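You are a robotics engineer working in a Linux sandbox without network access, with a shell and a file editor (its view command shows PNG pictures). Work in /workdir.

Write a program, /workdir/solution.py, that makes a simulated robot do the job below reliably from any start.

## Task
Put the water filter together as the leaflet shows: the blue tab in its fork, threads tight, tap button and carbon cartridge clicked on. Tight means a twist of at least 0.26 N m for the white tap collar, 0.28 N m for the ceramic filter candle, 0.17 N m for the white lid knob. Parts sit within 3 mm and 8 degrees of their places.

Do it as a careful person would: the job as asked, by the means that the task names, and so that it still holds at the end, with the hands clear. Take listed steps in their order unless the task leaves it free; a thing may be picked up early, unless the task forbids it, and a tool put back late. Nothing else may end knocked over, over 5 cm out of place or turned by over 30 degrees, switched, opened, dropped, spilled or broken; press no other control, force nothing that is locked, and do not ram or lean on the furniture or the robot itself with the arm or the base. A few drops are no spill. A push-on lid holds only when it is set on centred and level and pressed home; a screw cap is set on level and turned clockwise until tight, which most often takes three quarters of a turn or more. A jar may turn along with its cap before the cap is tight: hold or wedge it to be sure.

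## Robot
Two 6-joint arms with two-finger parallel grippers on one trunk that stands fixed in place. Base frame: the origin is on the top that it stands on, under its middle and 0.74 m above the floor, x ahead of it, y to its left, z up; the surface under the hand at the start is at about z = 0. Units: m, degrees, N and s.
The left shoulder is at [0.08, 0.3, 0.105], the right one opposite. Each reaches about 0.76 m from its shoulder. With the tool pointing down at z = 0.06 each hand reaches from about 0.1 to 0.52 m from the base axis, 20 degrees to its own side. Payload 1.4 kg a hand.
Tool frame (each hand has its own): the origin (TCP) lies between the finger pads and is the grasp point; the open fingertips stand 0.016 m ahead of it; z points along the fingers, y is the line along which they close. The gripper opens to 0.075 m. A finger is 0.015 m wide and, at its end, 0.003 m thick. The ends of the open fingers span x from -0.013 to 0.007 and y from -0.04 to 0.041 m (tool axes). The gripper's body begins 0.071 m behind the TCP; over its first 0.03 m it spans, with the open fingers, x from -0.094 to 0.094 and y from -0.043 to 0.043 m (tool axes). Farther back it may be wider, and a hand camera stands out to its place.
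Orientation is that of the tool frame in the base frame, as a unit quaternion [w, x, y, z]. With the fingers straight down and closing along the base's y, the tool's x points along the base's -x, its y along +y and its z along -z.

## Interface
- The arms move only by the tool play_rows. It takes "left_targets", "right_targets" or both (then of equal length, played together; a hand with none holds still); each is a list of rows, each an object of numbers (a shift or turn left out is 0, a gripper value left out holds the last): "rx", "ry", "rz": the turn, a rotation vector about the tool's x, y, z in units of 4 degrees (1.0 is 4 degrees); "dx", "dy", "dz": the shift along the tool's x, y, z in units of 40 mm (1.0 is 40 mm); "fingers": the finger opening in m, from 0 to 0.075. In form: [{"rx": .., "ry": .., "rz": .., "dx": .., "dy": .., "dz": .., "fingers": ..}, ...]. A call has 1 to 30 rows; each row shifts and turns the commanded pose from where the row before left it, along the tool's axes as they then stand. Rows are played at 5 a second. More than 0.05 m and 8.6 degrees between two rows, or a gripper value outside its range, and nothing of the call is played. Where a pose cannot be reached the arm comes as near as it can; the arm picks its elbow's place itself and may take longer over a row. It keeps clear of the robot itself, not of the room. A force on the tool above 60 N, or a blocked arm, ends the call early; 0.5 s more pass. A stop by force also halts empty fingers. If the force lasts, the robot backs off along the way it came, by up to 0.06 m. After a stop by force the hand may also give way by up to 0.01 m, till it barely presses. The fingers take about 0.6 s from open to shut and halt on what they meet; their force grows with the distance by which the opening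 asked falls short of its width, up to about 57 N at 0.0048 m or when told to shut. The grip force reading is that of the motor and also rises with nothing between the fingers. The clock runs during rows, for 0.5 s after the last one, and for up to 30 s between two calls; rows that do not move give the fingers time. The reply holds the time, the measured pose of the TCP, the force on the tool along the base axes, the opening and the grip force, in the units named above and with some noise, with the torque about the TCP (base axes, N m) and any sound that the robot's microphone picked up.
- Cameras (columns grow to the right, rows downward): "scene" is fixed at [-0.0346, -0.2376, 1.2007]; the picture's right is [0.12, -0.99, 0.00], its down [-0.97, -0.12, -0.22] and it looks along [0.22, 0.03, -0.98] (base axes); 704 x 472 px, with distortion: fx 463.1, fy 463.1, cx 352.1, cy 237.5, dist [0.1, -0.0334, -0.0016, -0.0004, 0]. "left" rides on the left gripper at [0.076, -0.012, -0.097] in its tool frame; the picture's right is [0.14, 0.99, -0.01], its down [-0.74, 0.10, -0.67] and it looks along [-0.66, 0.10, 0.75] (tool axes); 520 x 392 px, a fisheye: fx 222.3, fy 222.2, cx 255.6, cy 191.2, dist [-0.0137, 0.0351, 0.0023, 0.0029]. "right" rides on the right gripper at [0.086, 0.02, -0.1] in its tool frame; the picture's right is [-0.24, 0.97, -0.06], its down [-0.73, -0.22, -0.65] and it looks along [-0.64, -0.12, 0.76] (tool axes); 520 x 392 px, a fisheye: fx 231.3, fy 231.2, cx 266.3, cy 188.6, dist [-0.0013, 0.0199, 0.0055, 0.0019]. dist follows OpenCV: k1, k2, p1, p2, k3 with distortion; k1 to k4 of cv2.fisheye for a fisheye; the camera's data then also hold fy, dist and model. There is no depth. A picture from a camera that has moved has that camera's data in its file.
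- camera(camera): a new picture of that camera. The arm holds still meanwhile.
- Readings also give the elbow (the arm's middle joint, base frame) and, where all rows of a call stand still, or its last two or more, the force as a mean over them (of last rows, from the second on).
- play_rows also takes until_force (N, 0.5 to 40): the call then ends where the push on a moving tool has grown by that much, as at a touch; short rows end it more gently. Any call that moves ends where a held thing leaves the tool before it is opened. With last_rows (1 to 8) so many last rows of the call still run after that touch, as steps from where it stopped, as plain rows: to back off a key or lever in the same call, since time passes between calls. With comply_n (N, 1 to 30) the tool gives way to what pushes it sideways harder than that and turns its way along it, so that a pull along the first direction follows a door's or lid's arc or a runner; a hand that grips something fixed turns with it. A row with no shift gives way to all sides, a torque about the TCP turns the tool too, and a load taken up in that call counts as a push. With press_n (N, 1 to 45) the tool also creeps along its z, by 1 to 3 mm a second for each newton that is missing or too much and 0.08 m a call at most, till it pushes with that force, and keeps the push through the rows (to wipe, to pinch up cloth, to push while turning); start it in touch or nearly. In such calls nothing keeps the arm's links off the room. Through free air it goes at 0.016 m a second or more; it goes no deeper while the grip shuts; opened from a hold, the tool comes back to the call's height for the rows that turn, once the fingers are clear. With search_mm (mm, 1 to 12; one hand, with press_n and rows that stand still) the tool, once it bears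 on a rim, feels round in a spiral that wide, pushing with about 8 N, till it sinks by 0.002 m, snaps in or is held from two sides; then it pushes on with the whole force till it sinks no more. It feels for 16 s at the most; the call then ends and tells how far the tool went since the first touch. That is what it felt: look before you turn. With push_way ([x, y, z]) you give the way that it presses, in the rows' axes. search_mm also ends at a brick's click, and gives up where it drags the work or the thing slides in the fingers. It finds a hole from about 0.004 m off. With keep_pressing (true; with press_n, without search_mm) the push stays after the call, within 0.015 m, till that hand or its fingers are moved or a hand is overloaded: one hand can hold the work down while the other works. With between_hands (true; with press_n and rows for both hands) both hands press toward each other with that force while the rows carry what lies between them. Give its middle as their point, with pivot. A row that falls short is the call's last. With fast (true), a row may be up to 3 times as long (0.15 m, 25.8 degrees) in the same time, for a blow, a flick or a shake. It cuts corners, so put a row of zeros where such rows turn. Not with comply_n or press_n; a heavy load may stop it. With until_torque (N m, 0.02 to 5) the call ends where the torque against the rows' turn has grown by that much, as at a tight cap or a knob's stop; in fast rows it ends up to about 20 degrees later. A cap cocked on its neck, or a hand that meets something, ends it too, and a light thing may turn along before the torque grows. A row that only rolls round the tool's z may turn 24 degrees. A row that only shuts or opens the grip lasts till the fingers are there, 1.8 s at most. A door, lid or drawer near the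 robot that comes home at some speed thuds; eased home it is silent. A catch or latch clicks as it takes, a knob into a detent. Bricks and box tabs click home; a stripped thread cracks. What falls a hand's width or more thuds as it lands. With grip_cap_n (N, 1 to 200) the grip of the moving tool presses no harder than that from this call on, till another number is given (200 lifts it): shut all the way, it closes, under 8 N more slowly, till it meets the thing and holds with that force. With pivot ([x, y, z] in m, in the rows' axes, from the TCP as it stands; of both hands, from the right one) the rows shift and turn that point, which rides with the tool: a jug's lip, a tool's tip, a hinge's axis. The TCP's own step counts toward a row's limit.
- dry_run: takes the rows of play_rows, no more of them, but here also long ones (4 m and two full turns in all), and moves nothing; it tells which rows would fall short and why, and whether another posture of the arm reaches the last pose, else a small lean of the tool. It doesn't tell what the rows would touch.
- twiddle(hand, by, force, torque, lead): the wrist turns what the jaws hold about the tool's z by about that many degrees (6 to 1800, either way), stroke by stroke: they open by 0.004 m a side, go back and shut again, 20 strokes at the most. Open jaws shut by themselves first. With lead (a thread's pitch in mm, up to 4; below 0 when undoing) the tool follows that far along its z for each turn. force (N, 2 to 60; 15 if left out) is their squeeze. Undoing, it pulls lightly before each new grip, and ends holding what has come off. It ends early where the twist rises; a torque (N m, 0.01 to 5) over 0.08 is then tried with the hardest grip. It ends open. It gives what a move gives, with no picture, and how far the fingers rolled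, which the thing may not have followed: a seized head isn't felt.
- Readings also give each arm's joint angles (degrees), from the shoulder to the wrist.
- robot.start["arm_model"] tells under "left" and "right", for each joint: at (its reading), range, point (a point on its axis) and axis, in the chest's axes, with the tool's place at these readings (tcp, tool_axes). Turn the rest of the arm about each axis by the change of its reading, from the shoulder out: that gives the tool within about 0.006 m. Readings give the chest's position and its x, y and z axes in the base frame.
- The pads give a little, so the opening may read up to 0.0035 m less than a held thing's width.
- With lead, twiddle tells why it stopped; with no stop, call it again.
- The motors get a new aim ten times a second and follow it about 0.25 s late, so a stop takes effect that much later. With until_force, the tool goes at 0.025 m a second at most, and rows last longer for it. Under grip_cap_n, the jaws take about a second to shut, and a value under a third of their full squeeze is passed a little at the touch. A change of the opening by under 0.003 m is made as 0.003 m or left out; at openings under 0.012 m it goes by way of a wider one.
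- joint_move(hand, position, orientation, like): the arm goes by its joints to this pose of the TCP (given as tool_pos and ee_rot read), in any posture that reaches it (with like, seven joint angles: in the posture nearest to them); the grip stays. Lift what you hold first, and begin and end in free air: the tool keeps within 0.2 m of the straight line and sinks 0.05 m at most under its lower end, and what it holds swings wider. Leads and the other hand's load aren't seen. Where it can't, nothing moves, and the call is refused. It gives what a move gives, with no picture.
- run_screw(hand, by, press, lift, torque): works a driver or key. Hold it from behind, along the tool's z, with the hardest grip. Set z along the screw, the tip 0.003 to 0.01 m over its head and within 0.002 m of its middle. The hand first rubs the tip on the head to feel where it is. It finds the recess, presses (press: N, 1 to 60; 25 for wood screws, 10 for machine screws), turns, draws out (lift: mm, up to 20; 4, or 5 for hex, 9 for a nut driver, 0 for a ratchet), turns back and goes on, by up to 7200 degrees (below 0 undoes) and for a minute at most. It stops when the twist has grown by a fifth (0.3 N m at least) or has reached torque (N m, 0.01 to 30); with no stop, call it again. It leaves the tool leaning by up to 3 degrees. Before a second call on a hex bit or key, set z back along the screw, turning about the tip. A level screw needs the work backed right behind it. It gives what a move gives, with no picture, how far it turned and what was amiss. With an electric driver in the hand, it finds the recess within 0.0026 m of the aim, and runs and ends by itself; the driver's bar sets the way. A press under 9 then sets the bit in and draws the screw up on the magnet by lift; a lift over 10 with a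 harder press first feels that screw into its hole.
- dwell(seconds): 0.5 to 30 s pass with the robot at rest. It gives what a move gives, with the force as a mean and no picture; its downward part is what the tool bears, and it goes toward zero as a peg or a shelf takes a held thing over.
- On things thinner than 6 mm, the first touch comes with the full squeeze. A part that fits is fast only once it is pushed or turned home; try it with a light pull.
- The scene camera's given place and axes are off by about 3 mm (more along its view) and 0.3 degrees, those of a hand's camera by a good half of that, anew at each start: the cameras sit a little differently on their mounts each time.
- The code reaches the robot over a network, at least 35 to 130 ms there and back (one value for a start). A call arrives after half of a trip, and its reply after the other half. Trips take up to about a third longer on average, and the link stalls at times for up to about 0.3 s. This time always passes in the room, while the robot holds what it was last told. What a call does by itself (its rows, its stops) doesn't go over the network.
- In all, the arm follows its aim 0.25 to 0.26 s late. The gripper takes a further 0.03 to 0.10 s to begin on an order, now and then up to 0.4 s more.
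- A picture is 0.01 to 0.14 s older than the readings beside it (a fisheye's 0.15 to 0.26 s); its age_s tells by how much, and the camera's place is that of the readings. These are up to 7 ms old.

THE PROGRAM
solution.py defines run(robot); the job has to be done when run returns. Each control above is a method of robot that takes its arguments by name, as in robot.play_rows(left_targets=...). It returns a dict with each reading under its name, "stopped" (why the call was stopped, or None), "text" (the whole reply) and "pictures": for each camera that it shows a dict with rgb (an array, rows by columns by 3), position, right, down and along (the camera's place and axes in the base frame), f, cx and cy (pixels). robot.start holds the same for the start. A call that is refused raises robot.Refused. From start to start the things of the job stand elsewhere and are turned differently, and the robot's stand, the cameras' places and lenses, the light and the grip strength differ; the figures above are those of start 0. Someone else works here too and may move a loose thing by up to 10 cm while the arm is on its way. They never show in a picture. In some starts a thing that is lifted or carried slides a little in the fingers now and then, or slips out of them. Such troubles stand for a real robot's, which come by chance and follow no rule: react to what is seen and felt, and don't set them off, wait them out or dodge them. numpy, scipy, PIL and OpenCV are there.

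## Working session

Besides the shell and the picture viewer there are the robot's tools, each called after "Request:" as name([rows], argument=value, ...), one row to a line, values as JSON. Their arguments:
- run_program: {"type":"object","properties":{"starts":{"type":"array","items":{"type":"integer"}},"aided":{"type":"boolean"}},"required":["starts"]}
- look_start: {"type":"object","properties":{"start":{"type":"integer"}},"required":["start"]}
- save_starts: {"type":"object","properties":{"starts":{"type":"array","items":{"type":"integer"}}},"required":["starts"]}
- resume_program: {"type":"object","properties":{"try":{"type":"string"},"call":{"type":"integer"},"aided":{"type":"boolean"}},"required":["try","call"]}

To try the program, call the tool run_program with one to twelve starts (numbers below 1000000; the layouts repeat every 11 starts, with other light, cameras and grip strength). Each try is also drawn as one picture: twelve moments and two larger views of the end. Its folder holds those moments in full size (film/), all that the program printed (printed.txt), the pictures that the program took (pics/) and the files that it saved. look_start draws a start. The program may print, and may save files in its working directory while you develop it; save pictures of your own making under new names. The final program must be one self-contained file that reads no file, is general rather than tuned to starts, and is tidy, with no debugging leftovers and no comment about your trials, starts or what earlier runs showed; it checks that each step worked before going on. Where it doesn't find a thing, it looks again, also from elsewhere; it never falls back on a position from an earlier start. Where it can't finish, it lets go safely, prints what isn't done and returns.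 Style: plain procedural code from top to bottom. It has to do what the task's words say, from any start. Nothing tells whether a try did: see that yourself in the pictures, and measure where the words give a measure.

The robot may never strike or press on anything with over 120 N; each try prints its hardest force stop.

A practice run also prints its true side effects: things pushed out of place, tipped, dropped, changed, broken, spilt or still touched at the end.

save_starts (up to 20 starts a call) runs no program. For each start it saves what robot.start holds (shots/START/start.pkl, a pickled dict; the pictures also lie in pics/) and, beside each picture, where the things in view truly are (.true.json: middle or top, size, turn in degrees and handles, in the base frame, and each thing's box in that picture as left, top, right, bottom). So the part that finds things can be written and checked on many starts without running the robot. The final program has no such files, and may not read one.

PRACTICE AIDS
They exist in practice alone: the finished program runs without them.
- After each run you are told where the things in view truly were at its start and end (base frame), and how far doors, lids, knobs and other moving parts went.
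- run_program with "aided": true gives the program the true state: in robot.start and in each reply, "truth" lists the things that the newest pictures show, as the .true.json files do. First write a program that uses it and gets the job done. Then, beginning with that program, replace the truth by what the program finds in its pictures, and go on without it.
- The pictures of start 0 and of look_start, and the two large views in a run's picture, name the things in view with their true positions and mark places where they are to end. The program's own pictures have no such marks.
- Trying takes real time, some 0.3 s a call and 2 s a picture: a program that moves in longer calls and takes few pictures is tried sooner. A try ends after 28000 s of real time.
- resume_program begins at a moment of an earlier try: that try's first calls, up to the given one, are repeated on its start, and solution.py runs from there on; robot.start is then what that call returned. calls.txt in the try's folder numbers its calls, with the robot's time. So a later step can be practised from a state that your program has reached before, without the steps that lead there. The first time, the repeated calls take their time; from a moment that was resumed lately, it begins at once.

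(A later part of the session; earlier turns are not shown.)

```bash
cd /workdir && cat src/j_hands.py src/z_run.py
```

```text
# ---------------------------------------------------------------- picking up and setting down

STIFFNESS = np.radians([350, 350, 350, 15, 15, 12]) * 1000  # of the joints, in N mm a degree


def push_way(arm, way=-UP):
    """This direction of the room in the axes of the arm's rows."""
    here, there = links(arm, joints_for(arm, np.array([shift(*way * step) @ true_tool(arm) for step in (0, 10)])))[3]
    step = (inv(here) @ there)[:3, 3]
    return (step / norm(step)).tolist()


def press(arm, force, rows):
    """Goes down till the hand pushes with this light force. Gives how far it sank."""
    before = true_tool(arm)[2, 3]
    play(arm, [row()] * rows, press_n=force, push_way=push_way(arm))
    return before - true_tool(arm)[2, 3]


def strain(arm, joints, point, force):
    """By how much the soft joints give at these readings, when the hand pushes on the point with this force."""
    held = apply(inv(true_tool(arm, joints)), point)
    return np.degrees(force @ slopes_of(lambda q: apply(true_tool(arm, q), held), joints)) / STIFFNESS


def bear(arm, point, force, turns, way=-UP, **options):
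    """Pushes squarely on the point while the hand swings round it through these turns; the push stays on.
    The joints are sent on by as much as they give. Tells whether a torque ended the swing."""
    joints = joints_for(arm, shift(*point) @ spin("z", np.array(turns, float)) @ shift(*-point) @ true_tool(arm))
    strained = np.clip([q + strain(arm, q, point, force * way / norm(way)) for q in joints], LOW, HIGH)
    stopped = play(arm, rows_through(arm, strained), press_n=force - 2.5, push_way=push_way(arm, way), **options)
    arm.strain = 0.0 if stopped else strained[-1] - joints[-1]
    return stopped


def lower(arm, goal, force=4):
    """Lets the hand down gently to the goal's height, or till it rests. Gives how far above the goal it ends."""
    for _ in range(6):
        left = true_tool(arm)[2, 3] - goal[2, 3]
        rows = int(np.clip(left / 2 + 3, 4, 30))
        sunk = press(arm, force, rows)
        if left - sunk < 0.5 or sunk < 0.2 * rows:
            break
    return true_tool(arm)[2, 3] - goal[2, 3]


def grip(arm, kind, squeeze, askew=False):
    """Shuts the fingers on a part; with no squeeze, only a little beyond its width."""
    width = PARTS[kind].width * cell.size
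    if squeeze:
        set_fingers(arm, 0, 3, grip_cap_n=squeeze)
    else:
        set_fingers(arm, width - 4, 4, grip_cap_n=200)
    if not width - 6 < arm.opening < width + (22 if askew else 4):
        raise Trouble(f"the fingers missed the {kind}")


def go_above(thing, plan):
    """Takes the hand above its grasp, by eye. Tells whether the thing lies as the plan took it to."""
    arm, planned = plan.arm, thing.pose

    def above(height):
        return shift(z=height) @ grasp_of(thing.kind, thing.pose, plan.pick, plan.tilt, plan.way)

    park(other(arm))
    travel(arm, above(HOVER), open_width(thing.kind, plan.way))
    watch(thing, 8)
    for _ in range(4):
        if not locate(snap(arm), thing):
            cell.mistaken.append(thing)
            raise Lost(f"the {thing.kind} is not where it was seen")
        off = offset_of(inv(planned) @ thing.pose)
        if norm(off[:3]) > (16 if plan.merit > 20 else 6) or norm(off[3:]) > 8:
            return False
        if norm(true_tool(arm)[:2, 3] - above(0)[:2, 3]) < 4:
            break
        move(arm, above(HOVER * 0.8))
    return True


def take(thing, plan):
    """Goes down on the thing from above it, grips it and lifts it. For a thin thing, the fingers feel for the table."""
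    arm, spec = plan.arm, PARTS[thing.kind]
    aim = grasp = grasp_of(thing.kind, thing.pose, plan.pick, plan.tilt, plan.way)
    if spec.height < 5:
        move(arm, shift(z=4) @ grasp, 8.0)
        aim = shift(z=lower(arm, shift(z=-6) @ grasp, 3) - 6) @ grasp
        if norm((true_tool(arm) - aim)[:3, 3]) > 1.2:
            hop(arm, aim)
    else:
        move(arm, grasp, 8.0)
        settle(arm, grasp, 0.8)
    off = offset_of(inv(true_tool(arm)) @ aim)
    thing.hold = nudge(off * (1, 0, 1, 0, 1, 0)) @ inv(grasp) @ thing.pose @ spin("z", plan.pick)
    thing.grasped = thing.hold = thing.hold @ spin("z", -plan.pick * (thing.kind == "deck"))
    grip(arm, thing.kind, spec.squeeze, plan.way % 180)
    arm.load = thing
    rise(arm, HOVER)


def let_go(arm, height=HOVER):
    set_fingers(arm, arm.opening + 13, 3)
    arm.load = None
    rise(arm, height)


def set_down(arm, pose, turn):
    """Sets the load down on the table at this pose, with the hand at this turn round it."""
    thing = arm.load
    for _ in range(2):
        goal = pose @ spin("z", turn * (thing.kind != "deck")) @ inv(thing.hold)
        travel(arm, shift(z=25) @ goal)
        before = thing.hold
        check_hold(snap(arm))
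        if norm(offset_of(inv(before) @ thing.hold)) < 4:
            break
    lower(arm, shift(z=-5) @ goal)
    thing.pose, thing.stopovers = pose, thing.stopovers + 1
    let_go(arm)
    watch(thing, 12 if thing.lying else 3)
    locate(snap(arm), thing)


def fetch(kind, goal):
    """Picks up a part of this kind so that it can be put at the goal, by way of a stopover if need be."""
    for _ in range(12):
        if not any(thing.kind == kind for thing in cell.things):
            raise Lost(f"no {kind} is to be seen")
        thing, plan, stopover = next_carry(kind, goal)
        if stopover is None and not plan.arm.calibrated:
            calibrate(plan.arm)
        if go_above(thing, plan):
            take(thing, plan)
            if stopover is None:
                return plan
            set_down(plan.arm, stopover, plan.put)
    raise Trouble(f"the {kind} cannot be picked up")


# ---------------------------------------------------------------- the job

ATTEMPTS = 6
STEPS = [(kind, stud) for kind in PARTS if kind in MARKS for stud in range(MARKS[kind][0])]


def begin(robot):
    set_up(robot)
    first = overview(prepare(robot.start["pictures"]["scene"]))
    cell.clutter = [box((-100, 900), (-1200, 1200), (-10, 130)), box((600, 900), (-1200, 1200), (0, 400))]
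    for arm in cell.arms:
        rise(arm, 50)
    survey(MARKS, [first])
    cell.studs = sorted(STUDS, key=lambda stud: -sum(norm(apply(cell.base.pose, (*stud, 0)) - arm.foot[:3, 3]) for arm in cell.arms))


def put_aside(arm):
    """Sets the load down on the bare table."""
    thing = arm.load
    turns = np.zeros(1) if thing.lying or thing.kind == "deck" else TURNS
    for pose in free_places(thing):
        merit = merits(arm, pose @ spin("z", turns) @ inv(thing.hold), (0, HOVER), arm.opening + 13, obstacles())
        if merit.max() > 8:
            return set_down(arm, pose, turns[merit.argmax()])
    raise Trouble(f"there is no room to set the {thing.kind} down")


def recover(kind):
    """After a mishap: lifts the hands clear, finds all things anew and sets down what a hand still holds."""
    for arm in cell.arms:
        if arm.load and not check_hold(snap(arm)) and arm.opening < PARTS[arm.load.kind].width * cell.size - 5:
            arm.load = None
        if not arm.load:
            set_fingers(arm, arm.opening + 13, 3)
        rise(arm, 130 if arm.load else 60)
    survey([kind])
    for arm in cell.arms:
        if arm.load:
            put_aside(arm)


def do_step(kind, stud):
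    """Fits one part, with some more tries if anything goes wrong."""
    seat, hand = seat_of(kind, stud), None
    for attempt in range(ATTEMPTS):
        try:
            if attempt:
                recover(kind)
                hand = hand if missing(kind) else None
            hand = hand or place(kind, seat)
            return fasten(kind, seat, *hand)
        except Trouble as trouble:
            print(f"{kind}: {trouble}")
    raise Trouble(f"the {kind} could not be fitted")


def run(robot):
    try:
        begin(robot)
        for kind, stud in STEPS:
            do_step(kind, stud)
        print("The filter is put together.")
    except Trouble as trouble:
        print(f"Stopped: {trouble}. Not done:", ", ".join(kind for kind, _ in STEPS[len(cell.fitted):]))
    for arm in cell.arms:
        park(arm)
```

```bash
cd /workdir && cat src/k_build.py
```

```text
# ---------------------------------------------------------------- building the filter

TWISTS = {"collar": (0.26, 7, 12), "candle": (0.28, 7, 24), "knob": (0.17, 7, 18)}  # tight twist; pushes: running, tightening
WIDE = ("deck", "tank", "lid")
PUSHES = {"seal": (4.6, 24.2, (12, 20)), "button": (18, 6, (20, 28, 35, 42, 47.5)), "carbon": (29.6, 6, (20, 28, 35, 42, 47.5))}


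def seated(arm, seat):
    """The tool's pose with its load in the seat."""
    return cell.base.pose @ seat @ inv(arm.load.hold)


def off_seat(arm, seat):
    """Looks how the load stands off the seat: a shift and a turn in the seat's axes."""
    if not check_hold(see_base(arm)):
        raise Trouble(f"the {arm.load.kind} does not show in the fingers")
    return offset_of(inv(cell.base.pose @ seat) @ true_tool(arm) @ arm.load.hold)


def align(arm, seat, height):
    """Brings the load to this height above the seat, by eye. A small part in a leaning hand slides ahead
    when it lands, so it is brought in a little short."""
    bottom = (true_tool(arm) @ arm.load.hold)[:3, 3]
    giving = true_tool(arm, arm.joints - strain(arm, arm.joints, bottom, -5 * UP)) @ arm.load.hold
    slide = (inv(cell.base.pose @ seat)[:3, :3] @ (giving[:3, 3] - bottom))[:2]
    seat = seat @ shift(*-0.3 * slide * max(1 - 6 / norm(slide), 0) * (arm.load.kind in TWISTS))
    for count, gain in enumerate((1, 1, 0.6, 0.5)):
        off = off_seat(arm, seat)
        if count and norm(off[:2]) < 0.7 and norm(off[3:]) < 1 and (arm.load.kind != "deck" or abs(off[5]) < 0.3):
            break
        hop(arm, shift(z=height + 3 * (count == 0)) @ seated(arm, seat @ shift(*off[:2] * (1 - gain))))


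def goes_in(offs):
    """For offsets from a seat (x, y, turn): the chances that the part's rim, and that the deck's tab, go in."""
    return expit(5 - 4.5 * norm(offs[..., :2])), expit(5 - 4.5 * np.abs(offs[..., 1] + 1.7 * offs[..., 2]))


def felt_side(arm, seat, free_force, free_torque):
    """Toward which side a wide load is off, by where it bears on the rim: a vector in the seat's axes."""
    lever = (true_tool(arm) - true_tool(arm) @ arm.load.hold)[:3, 3]
    force = arm.force - free_force
    bears = np.cross(UP, 1000 * (arm.torque - free_torque) + np.cross(lever, force)) / max(force[2], 2)
    side = (inv(cell.base.pose @ seat)[:3, :3] @ bears)[:2] / max(norm(bears), 60)
    return side * (-1 if arm.load.kind == "tank" else 1)


def peck(arm, seat):
    """Sets the load down again and again, each time where it is likeliest to go in, till it does."""
    kind, spec = arm.load.kind, PARTS[arm.load.kind]
    counts = np.array([1, 1, kind == "deck"])
    rng = np.random.default_rng(0)
    errors = rng.standard_t(4, (2000, 3)) * (1.0, 1.0, 0.5) * counts  # that the eye may make
    belief = np.ones(len(errors))
    for _ in range(16):
        before, free = arm.joints, (arm.force, arm.torque)
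        if lower(arm, seated(arm, seat)) < spec.rests * cell.size + 2.5:
            return
        side = felt_side(arm, seat, *free) * (kind in WIDE)
        rests = off_seat(arm, seat)[[0, 1, 5]] * counts
        place = cell.base.pose @ seat
        landed = offset_of(inv(place) @ true_tool(arm, before) @ arm.load.hold)[[0, 1, 5]] * counts
        offs = np.linspace(landed, rests, 7)[1:, None] + errors
        rim, tab = goes_in(offs)
        belief *= 1.15 - (rim * tab ** counts[2]).max(0)
        belief *= np.exp(2 * ((1 - rim[-1]) * (offs[-1, :, :2] @ side) / norm(offs[-1, :, :2]) + counts[2] * rim[-1] * side[0]))
        aims = -rng.choice(errors, 300, p=belief / belief.sum())
        rim, tab = goes_in(aims[:, None] + errors)
        x, y, turn = aims[((rim * tab ** counts[2]) @ belief).argmax()] - (0.7 * landed + 0.3 * rests)
        hop(arm, place @ shift(x, y, 7) @ spin("z", turn) @ inv(place) @ true_tool(arm))
    raise Trouble(f"the {kind} does not go into its place")


def put_in(arm, seat):
    """Lowers the load into its place, as far as it goes with a light push."""
    spec = PARTS[arm.load.kind]
    height = (spec.rim - spec.seat) * cell.size + 4
    travel(arm, shift(z=height + 9) @ seated(arm, seat))
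    if arm.load.kind == "tank":  # it passes the candles with room to spare, and the deck shows only from lower down
        settle(arm, shift(z=height + 9) @ seated(arm, seat), 2)
        height = 10
        if press(arm, 4, 30) < 65:
            raise Lost("the tank does not pass the candles")
    align(arm, seat, height)
    if spec.squeeze:
        peck(arm, seat)
    else:
        move(arm, shift(z=spec.rests * cell.size) @ seated(arm, seat), 3.0)


def push_home(kind, seat):
    """Pushes the part down with the fingertips, harder and harder; one that clicks on, till it clicks. Gives the arm.
    The seal is first swept off the top of the tap's neck from within, as a tyre is mounted."""
    top, opening, forces = PUSHES[kind]

    def tips(turn, tilt, height=0, x=0, y=0):
        return (cell.base.pose @ seat @ spin("z", turn) @ shift(x, y, top + height) @ grow(1 / cell.size)
                @ spin("y", -tilt) @ DOWN @ shift(-5.5, 0, -16))

    start = PARTS[kind].rests + 6
    arm, tilt, turn, _ = best_hand(tips, (8, 14, 20, 28, 36, 44), (0, start + 12), opening + 3, False)
    park(other(arm))
    travel(arm, tips(turn, tilt, start + 12))
    see_base(arm)
    if kind == "seal":
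        set_fingers(arm, 0, 3, grip_cap_n=200)
        spiral = np.tile(circle(1, 0, 12)[:, :2], (2, 1)) * np.minimum(np.arange(24.0), 9.5)[:, None]
        settle(arm, tips(turn, tilt, 14))
        play(arm, rows_through(arm, joints_for(arm, np.array([tips(turn, tilt, 13.7, x, y) for x, y in spiral]))))
        rise(arm, 9)
    set_fingers(arm, opening * cell.size, 3, grip_cap_n=200)
    settle(arm, tips(turn, tilt, start), 0.4)
    inward = -apply(cell.base.pose, seat[:3, 3] * (1, 1, 0)) + cell.base.pose[:3, 3]
    lower(arm, tips(turn, tilt), 6)
    for force in forces:
        bear(arm, apply(true_tool(arm), (5.5, 0, 16)), force, [0] * 5, inward / 650 - UP)
        if clicked():
            break
    rise(arm, HOVER)
    set_fingers(arm, 45, 2)
    return arm


def clicked():
    return "snap" in cell.heard or "click" in cell.heard


def twist(arm, kind, seat, degrees):
    """Turns the part in the fingers clockwise, by this much at most. Tells whether it is tight now.
    For the last bit the hand bears down hard, so that nothing turns along."""
    tight, push, hard_push = TWISTS[kind]
    start = true_tool(arm)
    centre = np.r_[apply(cell.base.pose, seat[:3, 3])[:2], apply(start, (0, 0, 8))[2]]
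    bear(arm, centre, push, [0])
    if not bear(arm, centre, push, np.linspace(0, -degrees, int(degrees / 7.5) + 2)[1:], until_torque=0.55 * tight):
        return False
    for count in range(20):
        felt = (arm.torque + np.cross(true_tool(arm)[:3, 3] - centre, arm.force) / 1000)[2]
        wanting = 1.4 * tight + 0.05 - felt
        if count and wanting < 0:
            return True
        if -offset_of(true_tool(arm) @ inv(start))[5] > degrees - 4 or count > 3 and felt < 0.6 * tight:
            break
        bear(arm, centre, hard_push, [-np.clip(1 + 10 * wanting, 1.5, 3.5) * (count > 0)] * 3)
    return False


def screw(kind, seat):
    """Screws the part down, stroke by stroke, till it is tight. Gives the arm."""
    name = "candle's top" if kind == "candle" else kind
    width = PARTS[name].width * cell.size

    def grasp(turn, tilt, height=3):
        return grasp_of(name, cell.base.pose @ seat @ shift(z=height), turn, tilt)

    arm, tilt, turn, stroke = best_hand(grasp, PARTS[name].tilts, (0, 20), width + 14, True)
    park(other(arm))
    travel(arm, grasp(turn, tilt, 30), width + 14)
    for _ in range(int(2400 / stroke)):
        loosen(BASE, (1, 1, 1))
        see_base(arm)
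        rows = rows_through(arm, joints_for(arm, line(true_tool(arm), grasp(turn, tilt), 8.0)))
        play(arm, rows + [row(), row(fingers=width - 8)], grip_cap_n=200)
        if not width - 5 < arm.opening < width + 4:
            raise Trouble(f"the fingers missed the {kind}")
        if twist(arm, kind, seat, stroke):
            let_go(arm)
            return arm
        rows, arm.strain = easing(arm) + [row(fingers=width + 14)], 0.0
        back = offset_of(grasp(turn, tilt) @ inv(true_tool(arm)))[5]
        turns = np.linspace(turn - back, turn, int(abs(back) / 14) + 2)[1:]
        play(arm, rows + rows_through(arm, joints_for(arm, grasp(turns, tilt, 4)), pace=1.8), fast=True)
    rise(arm, HOVER)
    raise Trouble(f"the {kind} does not get tight")


def seat_check(arm, kind, seat):
    """How far the part sits off its seat, as a shift and a turn; None if it does not show there."""
    loosen(BASE, (1.5, 1.5, 1))
    view = snap(arm)
    locate(view, cell.base)
    spread = [1.0, 1.0, 3, 1.5, 1.5, 3 if kind == "deck" else 0.01] if kind in WIDE else [0.7, 0.7, 4, 3, 3, 0.01]
    screen = screen_for(view, cell.base) + placed(cell.built, cell.base.pose)
    found = fit(view, SHAPES[kind], cell.base.pose @ seat, spread, screen)
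    return offset_of(inv(cell.base.pose @ seat) @ found.pose) if found.score > LEAST else None


def show_on_filter(loose=()):
    """Gives the filter the shape of what is built, and of a part that rests on it still loose."""
    cell.base.shape, cell.base.face = cell.built + list(loose), cell.built[cell.covered:] + list(loose)


def add_to_filter(kind, seat, off):
    """From now on the part belongs to the filter's shape. What comes on a wide part goes by where that part lies."""
    if kind in WIDE:
        play_in_seat = shift(*off[:2]) @ spin("z", off[5])
        cell.base.pose, cell.built = cell.base.pose @ play_in_seat, placed(cell.built, inv(play_in_seat))
    cell.covered = len(cell.built) if kind in ("deck", "lid") else cell.covered
    cell.built = cell.built + placed(SHAPES[kind], seat)
    cell.fitted.append(kind)
    show_on_filter()


def place(kind, seat):
    """Brings a part to its seat and lets go of it. Gives the arm, and whether the part is fast already."""
    plan = fetch(kind, cell.base.pose @ seat)
    arm, thing, cell.heard = plan.arm, plan.arm.load, ""
    loosen(BASE, (0.4, 0.4, 0.15))
    put_in(arm, seat @ spin("z", plan.put * (kind != "deck")))
    fast = twist(arm, kind, seat, plan.stroke) if kind in TWISTS else kind not in PUSHES or clicked()
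    cell.things.remove(thing)
    show_on_filter(placed(SHAPES[kind], seat @ shift(z=0 if fast else PARTS[kind].rests / 2)))
    let_go(arm)
    return arm, fast


def fasten(kind, seat, arm, fast):
    """Pushes or screws the part home unless it is fast, and checks that it sits in its place."""
    if not fast:
        arm = screw(kind, seat) if kind in TWISTS else push_home(kind, seat)
    show_on_filter(placed(SHAPES[kind], seat) * (kind in TWISTS))
    off = seat_check(arm, kind, seat)
    if off is None or abs(off[2]) > 2.5:
        raise Trouble(f"the {kind} is not in its place")
    add_to_filter(kind, seat, off)
```

```bash
cd /workdir && cat src/c_vision.py src/d_shapes.py src/e_arm.py
```

```text
# ---------------------------------------------------------------- pictures and edge fitting

def to_pixels(view, points):
    """Pixels of points that are given in the camera's axes."""
    k = view.dist
    x, y, z = points[..., 0], points[..., 1], points[..., 2]
    if view.model == "fisheye":
        r = np.hypot(x, y) + 1e-12
        a = np.minimum(np.arctan2(r, z), 1.5)
        gain = a * (1 + a ** 2 * (k[0] + a ** 2 * (k[1] + a ** 2 * (k[2] + a ** 2 * k[3])))) / r
        u, v = x * gain, y * gain
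    else:
        x, y = x / z, y / z
        r2 = np.minimum(x * x + y * y, 2.0)
        gain = 1 + r2 * (k[0] + r2 * (k[1] + r2 * k[4]))
        u = x * gain + 2 * k[2] * x * y + k[3] * (r2 + 2 * x * x)
        v = y * gain + k[2] * (r2 + 2 * y * y) + 2 * k[3] * x * y
    return np.stack([view.f * u + view.cx, view.fy * v + view.cy], -1)


def sample(image, pixels):
    flat = pixels.reshape(-1, pixels.shape[-2], 2).astype(np.float32)
    return cv2.remap(image, flat, None, cv2.INTER_LINEAR).reshape(pixels.shape[:-1] + image.shape[2:])


def camera_pose(picture):
    pose = shift(*np.array(picture["position"]) * 1000)
    axes = np.array([picture["right"], picture["down"], picture["along"]]).T
    pose[:3, :3] = Rotation.from_matrix(axes).as_matrix()
    return pose


def gradients(image):
    """The edges' power at each pixel, and that power as a vector at twice their angle."""
    smooth = cv2.GaussianBlur(image, (0, 0), 1.0)
    gx, gy = (cv2.Sobel(smooth, -1, *order, scale=0.125) for order in ((1, 0), (0, 1)))
    return (gx * gx + gy * gy).sum(2), np.stack([(gx * gx - gy * gy).sum(2), 2 * (gx * gy).sum(2)], -1)


def edge_field(image, valid, noise):
    power, doubled = gradients(image)
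    return (doubled * (valid / (power + (3 * noise) ** 2))[..., None]).astype(np.float32)


def prepare(picture):
    """A view: the picture with its camera's pose, its valid area and its edge directions."""
    view = SimpleNamespace(**{key: picture[key] for key in ("f", "fy", "cx", "cy", "dist", "model")})
    view.pose = camera_pose(picture)
    rgb = picture["rgb"].astype(np.float32)
    view.valid = np.ones(rgb.shape[:2], np.uint8)
    if view.model == "fisheye":
        v, u = np.indices(view.valid.shape)
        radius = np.hypot(u - view.cx, v - view.cy)
        lit = cv2.blur(rgb.max(2), (3, 3)) > 25
        view.valid = (radius < np.percentile(radius[lit], 99.9) - 5).astype(np.uint8)
    view.valid[:3] = view.valid[-3:] = view.valid[:, :3] = view.valid[:, -3:] = 0
    view.rgb = rgb / np.percentile(rgb[view.valid > 0], 85, axis=0).astype(np.float32)
    grey = view.rgb.mean(2, keepdims=True)
    view.image = np.concatenate([grey, view.rgb - grey], 2)
    view.noise = max(float(np.sqrt(np.percentile(gradients(view.image)[0][view.valid > 0], 35))), 0.002)
    view.field = edge_field(view.image, view.valid, view.noise)
    return view


def visible_edges(view, shape, pose, screen):
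    """The shape's edges that are hidden neither by itself nor by the screen."""
    points, ways, weights = outline(shape, apply(inv(pose), view.pose[:3, 3]), 3.5 / view.f)
    seen = ~hidden(placed(shape, pose) + screen, apply(pose, points), view.pose[:3, 3])
    return points[seen], ways[seen], weights[seen]


def project(view, pose, points, ways):
    """Pixels of these edge points and the edges' normals there."""
    frame = inv(view.pose) @ pose
    pixels = to_pixels(view, apply(frame, points))
    along = to_pixels(view, apply(frame, points + ways * 0.1)) - pixels
    along /= norm(along)[:, None] + 1e-12
    return pixels, np.stack([-along[:, 1], along[:, 0]], 1)


def edge_scores(field, pixels, normals, weights):
    """How well edges at these pixels (last axis but one) agree with the picture: 0 by chance, 1 at best."""
    doubled = np.stack([normals[:, 0] ** 2 - normals[:, 1] ** 2, 2 * normals[:, 0] * normals[:, 1]], 1)
    found = sample(field, pixels).reshape(pixels.shape[:-2] + (-1,))
    return found @ (doubled * weights[:, None]).ravel() / (weights.sum() + 1e-9)


def agreement(view, edges, pose):
    """How well those of the edges that lie in the picture agree with it."""
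    if not len(edges[0]):
        return 0.0
    pixels, normals = project(view, pose, *edges[:2])
    return float(edge_scores(view.field, pixels[None], normals, edges[2] * sample(view.valid, pixels[None])[0])[0])


def edge_offsets(view, pixels, normals, reach):
    """For each point, how far along its normal the picture's edge lies, and how clear that edge is."""
    across = np.arange(-reach - 1.5, reach + 1.51, 0.25)
    along = np.stack([normals[:, 1], -normals[:, 0]], 1)
    strip = sum(sample(view.image, (pixels + along * t)[:, None] + normals[:, None] * across[:, None])
                for t in (-1.5, -0.5, 0.5, 1.5)) / 4
    slope = norm(ndimage.gaussian_filter1d(strip, 2.4, axis=1, order=1, mode="nearest")) * 4
    clear = slope ** 2 / (slope ** 2 + (4 * view.noise) ** 2)
    peak = (slope >= np.roll(slope, 1, 1)) & (slope > np.roll(slope, -1, 1)) & (np.abs(across) <= reach)
    merit = peak * np.sqrt(slope) * clear * np.exp(-0.5 * (across / (0.6 * reach)) ** 2)
    rows, best = np.arange(len(pixels)), np.clip(merit.argmax(1), 1, len(across) - 2)
    low, mid, high = slope[rows, best - 1], slope[rows, best], slope[rows, best + 1]
    offsets = across[best] + 0.125 * np.clip((high - low) / (2 * mid - low - high + 1e-12), -1, 1)
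    return offsets, clear[rows, best] * peak[rows, best] * (sample(view.valid, pixels[None])[0] > 0)


def pixel_slopes(view, pose, spread, values, points):
    frame = inv(view.pose) @ pose
    return slopes_of(lambda v: to_pixels(view, apply(frame @ nudge(spread @ v), points)), values)


def refine(view, edges, pose, spread, values, reaches):
    """Draws the edges onto the picture's edges, starting from these values."""
    points, ways, weights = edges
    for reach in reaches:
        pixels, normals = project(view, pose @ nudge(spread @ values), points, ways)
        offsets, clear = edge_offsets(view, pixels, normals, reach)
        slopes = np.einsum("ni,nik->nk", normals, pixel_slopes(view, pose, spread, values, points))
        step = np.zeros(len(values))
        for width in (1.0, 0.5, 0.3, 0.3):
            trust = clear * weights / (1 + ((offsets - slopes @ step) / (width * reach)) ** 2) ** 2
            trust *= 3 / (1 + trust.sum() / 60)
            information = slopes.T @ (slopes * trust[:, None]) + np.eye(len(values))
            step = np.linalg.solve(information, slopes.T @ (trust * offsets) - values)
        values = values + step
    found = pose @ nudge(spread @ values)
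    return SimpleNamespace(pose=found, values=values, doubt=inv(information), score=agreement(view, edges, found))


def match(view, edges, pose, spread):
    """The best fit of the edges near pose. spread turns values of 0 +- 1 into offsets in the pose's axes."""
    points, ways, weights = edges
    count = spread.shape[1]
    pixels, normals = project(view, pose, points, ways)
    some = np.flatnonzero(sample(view.valid, pixels[None])[0] > 0) if len(points) else []
    if len(some) < 12:
        return SimpleNamespace(pose=pose, values=np.zeros(count), doubt=np.eye(count), score=0.0)
    some = some[::len(some) // 200 + 1]
    rng = np.random.default_rng(0)
    slopes = pixel_slopes(view, pose, spread, np.zeros(count), points[some]).reshape(-1, count)
    metric = np.linalg.cholesky(slopes.T @ slopes / len(some) + 1e-6 * np.eye(count))
    guesses = rng.normal(size=(int(np.clip(25 * (metric ** 2).sum(), 300, 8000)), count)) * 1.3
    for blur, keep in ((2.5, 60), (2.0, 40), (1.2, 25), (0.5, 5)):
        moved = pixels[some] + (guesses @ slopes.T).reshape(len(guesses), -1, 2)
        field = cv2.GaussianBlur(view.field, (0, 0), blur)
        merit = edge_scores(field, moved, normals[some], weights[some]) - 0.003 * (guesses ** 2).sum(1)
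        guesses, best = guesses[np.argsort(-merit)], []
        while len(guesses) and len(best) < keep:
            best.append(guesses[0])
            guesses = guesses[norm((guesses - guesses[0]) @ metric) > max(blur, 1.5)]
        scatter = np.linalg.cholesky(inv(2 * np.eye(count) + metric @ metric.T * (1.2 / blur) ** 2))
        guesses = np.concatenate([best, np.repeat(best, 40, 0) + rng.normal(size=(len(best) * 40, count)) @ scatter.T])
    fits = [refine(view, edges, pose, spread, values, (4, 3, 2.5, 2, 1.5)) for values in best]
    return max(fits, key=lambda found: found.score - 0.004 * found.values @ found.values)


def fit(view, shape, pose, spread, screen):
    """Fits the shape to the view; once more with fresh edges if it lay far from pose."""
    spread = np.diag(spread) if np.ndim(spread) == 1 else spread
    found = match(view, visible_edges(view, shape, pose, screen), pose, spread)
    edges = visible_edges(view, shape, found.pose, screen)
    if found.score > 0.1 and len(edges[0]) > 12:
        found = refine(view, edges, pose, spread, found.values, (3, 2, 1.5, 1.5))
    return found


# ---------------------------------------------------------------- the parts and the gripper

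TAP_Y = -124.1
STUDS = [(45.1 * np.cos(a), 45.1 * np.sin(a)) for a in np.radians([60, 180, 300])]
TAP = [lathe([(5.4, 88.5, 1), (10.4, 88.5, 1), (10.4, 71.8, 0.5), (14.8, 71.8, 1), (14.8, 38.1, 1), (4.5, 38.1, 0),
              (4.5, 22, 0.5), (0, 22, 0), (0, 50, 0), (5.4, 50, 0)], 0, TAP_Y)]
SHAPES = {
    "base": [lathe([(0, 44.5, 0), (28.1, 44.5, 0.5), (28.1, 51.1, 1), (32.4, 51.1, 0.5), (32.4, 44.5, 1), (84.5, 44.5, 0),
                    (88.5, 0, 1), (0, 0, 0)]),
             lathe([(82, 119.6, 0), (83.8, 119.6, 0), (83.8, 44.5, 0), (82, 44.5, 0)], clear=True),
             box((-9, 9), (-111, -83), (44, 62), 0), box((83.4, 103), (-16.4, 16.4), (102.3, 117.1)),
             box((89.6, 103), (11.8, 16.4), (117.1, 127)), box((89.6, 103), (-16.4, -11.8), (117.1, 127))] + TAP,
    "spindle": [lathe([(0, 60.2, 0), (3.6, 60.2, 1), (4.8, 58.6, 0.5), (4.8, 38, 0.5), (9.3, 38, 1), (9.3, 35.5, 0.5),
                       (4.8, 35.5, 0), (4.8, 1, 1), (0, 0, 0)])],
    "seal": [lathe([(10.8, 4.6, 1), (14.9, 4.6, 1), (14.9, 0, 1), (10.8, 0, 1)])],
    "collar": [lathe([(5.2, 20.3, 1), (15.8, 20.3, 1), (15.8, 0, 1), (10.8, 0, 0), (10.8, 16, 0), (5.2, 16, 0)])],
    "button": [lathe([(0, 18, 0), (7, 17, 0), (13.4, 14.6, 1), (13.4, 0, 1), (0, 0, 0)])],
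    "mineral": [lathe([(0, 39.3, 0), (11, 39.3, 0), (12.4, 38, 1), (12.4, 30.6, 0.5), (27.3, 30.6, 1), (27.3, 26.2, 1),
                       (27.3, 4.9, 1), (27.3, 0, 1), (0, 0, 0)])],
    "carbon": [lathe([(0, 29.6, 0), (24.5, 29.6, 0), (26.8, 28.4, 1), (26.8, 4.9, 1), (27.2, 0, 1), (0, 0, 0)])],
    "deck": [lathe([(0, 44.1, 0), (8.5, 44.1, 1), (8.5, 19.8, 1), (77.8, 19.8, 0), (79.9, 17.7, 0.7), (79.9, 12.6, 0.3),
                    (87, 12.4, 0.3), (87, 7.2, 1), (80, 7.2, 0), (80, 0, 0), (0, 0, 0)]),
             box((86, 110.8), (-10.3, 10.3), (8.2, 11.8))] + [post(x, y, 5, 38.1, 19.8) for x, y in STUDS],
    "washer": [lathe([(5.9, 4.5, 1), (16.8, 4.5, 1), (16.8, 0, 1), (5.9, 0, 1)])],
    "candle": [lathe([(0, 92.8, 0), (12.7, 92.8, 0), (14.2, 91.3, 1), (14.2, 78.2, 1), (18.8, 71.6, 0), (18.8, 15.7, 1),
                      (18.9, 0, 1), (5.3, 0, 1), (5.3, 14, 0), (0, 14, 0)])],
    "sleeve": [lathe([(20.2, 69, 1), (22.9, 69, 1), (22.9, 62.3, 1), (22.9, 6, 1), (22.9, 0, 1), (20.2, 0, 0)])],
    "tank": [lathe([(81.7, 116, 0), (83.8, 116, 0), (83.8, 0, 0), (81.7, 0, 0)], clear=True)],
    "lid": [lathe([(0, 46.8, 0), (2, 46.8, 1), (3, 45.8, 0), (3, 35.3, 1), (11.4, 35.3, 1), (11.4, 20.5, 1),
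                   (87, 12.2, 1), (87, 7, 1), (80, 7, 0), (80, 0, 0), (0, 0, 0)])],
    "knob": [lathe([(0, 28.7, 0), (12.8, 28.7, 0.3), (17, 25.4, 1), (17, 17.5, 0.5), (14.3, 15.3, 0.5), (11.5, 15.3, 0),
                    (11.5, 0, 1), (0, 0, 0)])],
}
FINGER_RIDGE = np.array([(-45.5, 1.7, -31.2), (-4.9, -0.5, 13.2), (6.5, 0.0, 15.4), (7.0, 2.2, 14.8),
                         (7.0, 7.15, -12.4), (7.0, 21.2, -46.0)])


def gripper_shape(opening):
    tip = [(-7, 0.3, 16.5), (8, 0.3, 16.5), (-7, 3, 16.5), (8, 3, 16.5),
           (-31, 0.3, -12), (8, 0.3, -12), (-31, 8.5, -12), (8, 8.5, -12)]
    root = tip[4:] + [(-58, 0.5, -38), (-95, 1, -50), (-95, 25, -50), (8, 25, -50),
                      (-95, 1, -72), (8, 1, -72), (-95, 25, -72), (8, 25, -72)]
    fingers = [hull([(x, side * (y + opening / 2), z) for x, y, z in corners], 0)
               for side in (1, -1) for corners in (tip, root)]
    return fingers + [box((-96, 13), (-52, 52), (-97, -62), 0), box((-76, -12), (-33, 33), (-200, -97), 0)]


def gripper_balls(opening, camera):
    """Balls (x, y, z, radius) that outline the hand."""
    balls = []
    for z in (15, 10, 4, -3, -11, -20, -29, -39, -50, -62):
        back, thick = np.interp(z, (-50, -39, 0, 15), (-94, -53, -18, -5)), np.interp(z, (-50, -12, 15), (25, 7, 3))
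        for x in np.linspace(back, 7, int((7 - back) / (6 - z / 7)) + 2):
            balls += [(x, side * (opening / 2 + y), z, 0) for side in (1, -1) for y in (0, thick)[x not in (back, 7):]]
    balls += [(x, y, -80, 19) for x in (-79, -54, -29, -4) for y in (-35, -12, 12, 35)]
    balls += [(-44, 0, z, 33) for z in (-115, -140, -165)]
    return np.array(balls + [(x, camera[1], -105, 10) for x in (15, 35, 55)] + [(*camera + (7, 0, -8), 24)])


def finger_edges(opening):
    points, ways = [], []
    for side in (1, -1):
        ridge = (FINGER_RIDGE + (0, opening / 2, 0)) * (1, side, 1)
        for a, b in zip(ridge, ridge[1:]):
            count = int(norm(b - a) / 3 + 0.6)
            points += [a + (b - a) * (k + 0.5) / count for k in range(count)]
            ways += [(b - a) / norm(b - a)] * count
    return np.array(points), np.array(ways), np.ones(len(points))


# ---------------------------------------------------------------- the arms and their errors
# The readings come from the motors, so the hands truly stand off them. A Kalman filter learns that
# from every fit of a thing. Its state, cell.errors, holds a block for each arm and some for the things.

DOWN = np.diag([-1.0, 1.0, -1.0, 1.0])
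WRIST = shift(-44, 0, -166.3)
LOW = np.array([-148.0, -88, 28, -88, 2, -118])  # the elbow is kept short of stretched
HIGH = np.array([173.0, 118, 175, 88, 178, 118])
PLAY_DOUBT = [0.6, 0.6, 0.6, 0.2, 0.2, 0.2]
ARM_DOUBT = ([1, 1.5, 1.5, 2.5, 2, 2]  # joint zeros
             + [0.5, 0.5, 0.7]  # sag of the three pitch joints
             + [12, 12, 8, 0.7, 1.5, 0.3]  # the arm's foot
             + [1.5, 1.5, 1.5, 0.4, 0.4, 0.4]  # the tool on the wrist
             + PLAY_DOUBT)  # play, anew in each picture
# x, y and turn of the loose thing in view and of the filter's base; how a thing's size and lean seem in one picture
THING, BASE, LOOKS = (slice(2 * len(ARM_DOUBT) + k, 2 * len(ARM_DOUBT) + k + 3) for k in (0, 3, 6))
TABLE, SIZE = LOOKS.stop, LOOKS.stop + 1  # the table's height, and all things' size in percent


def links(arm, joints):
    """The poses of the upper arm, the forearm, the wrist and the tool."""
    q = np.moveaxis(joints, -1, 0)
    upper = arm.foot @ spin("z", -arm.side * q[0]) @ shift(20, 0, 105) @ spin("y", q[1])
    fore = upper @ shift(z=264) @ spin("y", q[2] - 90)
    wrist = fore @ shift(245, 0, 60) @ spin("y", q[3] - 90)
    hand = wrist @ shift(z=-74) @ spin("x", arm.side * (q[4] - 90)) @ spin("z", arm.side * q[5])
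    return upper, fore, wrist, hand @ DOWN @ inv(WRIST)


def joints_of(arm, tool):
    """The joint angles that give this tool pose, or each of a stack; a stretched elbow where it is too far."""
    wrist = inv(arm.foot) @ tool @ WRIST @ DOWN
    heading = bearing(wrist[..., :3, 3])
    wrist = spin("z", -heading) @ wrist
    swing = np.degrees(np.arcsin(np.clip(-wrist[..., 1, 2], -1, 1)))
    pitch = np.arctan2(wrist[..., 0, 2], wrist[..., 2, 2])
    roll = bearing((spin("x", -swing) @ spin("y", -np.degrees(pitch)) @ wrist)[..., :3, 0])
    out, up = wrist[..., 0, 3] - 20 + 74 * np.sin(pitch), wrist[..., 2, 3] - 105 + 74 * np.cos(pitch)
    fore = np.hypot(245, 60)
    cosine = (out ** 2 + up ** 2 - 264 ** 2 - fore ** 2) / (2 * 264 * fore)
    bend = np.arccos(np.clip(cosine, -1, 1))
    shoulder = np.degrees(np.arctan2(out, up) - np.arctan2(fore * np.sin(bend), 264 + fore * np.cos(bend)))
    elbow = np.degrees(bend + np.arctan2(60, 245))
    return np.stack([-arm.side * heading, shoulder, elbow, np.degrees(pitch) + 180 - shoulder - elbow,
                     90 + arm.side * swing, arm.side * roll], -1)


def joint_margin(joints):
    return np.minimum(joints - LOW, HIGH - joints).min(-1)


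def joint_errors(errors, joints):
    sag = np.zeros(joints.shape)
    sag[..., 1:4] = errors[6:9] * np.sin(np.radians(np.cumsum(joints[..., 1:4], -1)))
    return errors[:6] + sag


def true_tool(arm, joints=None, errors=None):
    """Where the tool truly is at these joint readings (the present ones if none are given)."""
    joints = arm.joints if joints is None else joints
    errors = (cell.errors if errors is None else errors)[arm.block]
    tool = links(arm, joints + joint_errors(errors, joints))[3]
    return arm.foot @ nudge(errors[9:15]) @ inv(arm.foot) @ tool @ nudge(errors[15:21] + errors[21:27])


def joints_for(arm, tool):
    """The joint readings at which the tool truly has this pose."""
    errors = cell.errors[arm.block]
    joints = joints_of(arm, arm.foot @ inv(arm.foot @ nudge(errors[9:15])) @ tool
                       @ inv(nudge(errors[15:21] + errors[21:27])))
    return joints - joint_errors(errors, joints - joint_errors(errors, joints))


def forget(part, doubts):
    """Starts this part of the filter's state anew, at zero."""
    cell.errors[part] = cell.doubt[part, :] = cell.doubt[:, part] = 0
    cell.doubt[part, part] = np.diag(np.square(doubts))


def loosen(part, doubts):
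    cell.doubt[part, part] += np.diag(np.square(doubts))


def note(reply):
    """Takes over the readings of a reply."""
    cell.reply = reply
    cell.heard += str(reply.get("heard", ""))
    for arm in cell.arms:
        arm.read = shift(*np.array(reply[arm.name + "_tool_pos"]) * 1000)
        arm.read[:3, :3] = Rotation.from_quat(np.roll(reply[arm.name + "_ee_rot"], -1)).as_matrix()
        arm.joints = joints_of(arm, arm.read)
        arm.opening = reply[arm.name + "_opening"] * 1000
        arm.force = np.array(reply.get(arm.name + "_mean force", reply[arm.name + "_contact_force"]))
        arm.torque = np.array(reply[arm.name + "_wrist_torque"])


def set_up(robot):
    """The arms, their cameras' true places on the hands, and the filter."""
    count = len(ARM_DOUBT)
    cell.robot, cell.heard, cell.count, cell.built, cell.covered = robot, "", 0, SHAPES["base"], 0
    cell.things, cell.base, cell.watched, cell.size, cell.mistaken, cell.fitted = [], None, None, None, [], []
    cell.arms = [SimpleNamespace(name=name, side=side, foot=shift(60, 300 * side), load=None, calibrated=False,
                                 strain=0.0, block=slice(i * count, (i + 1) * count))
                 for i, (name, side) in enumerate((("left", 1), ("right", -1)))]
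    cell.errors = np.zeros(SIZE + 1)
    cell.doubt = np.diag(np.square(ARM_DOUBT * 2 + [0] * 9 + [5, 2.0]))
    note(robot.start)
    for arm in cell.arms:
        view = prepare(robot.start["pictures"][arm.name])
        fingers = match(view, finger_edges(arm.opening), arm.read, np.eye(6, 3) * 1.5)
        arm.bracket = inv(arm.read) @ view.pose
        arm.mount = inv(fingers.pose) @ view.pose if fingers.score > 0.5 else arm.bracket
        slopes = slopes_of(lambda errors: true_tool(arm, errors=errors)[:3, 3], cell.errors)
        gain = cell.doubt @ slopes.T @ inv(slopes @ cell.doubt @ slopes.T + 4.0 ** 2 * np.eye(3))
        cell.doubt -= gain @ slopes @ cell.doubt
```

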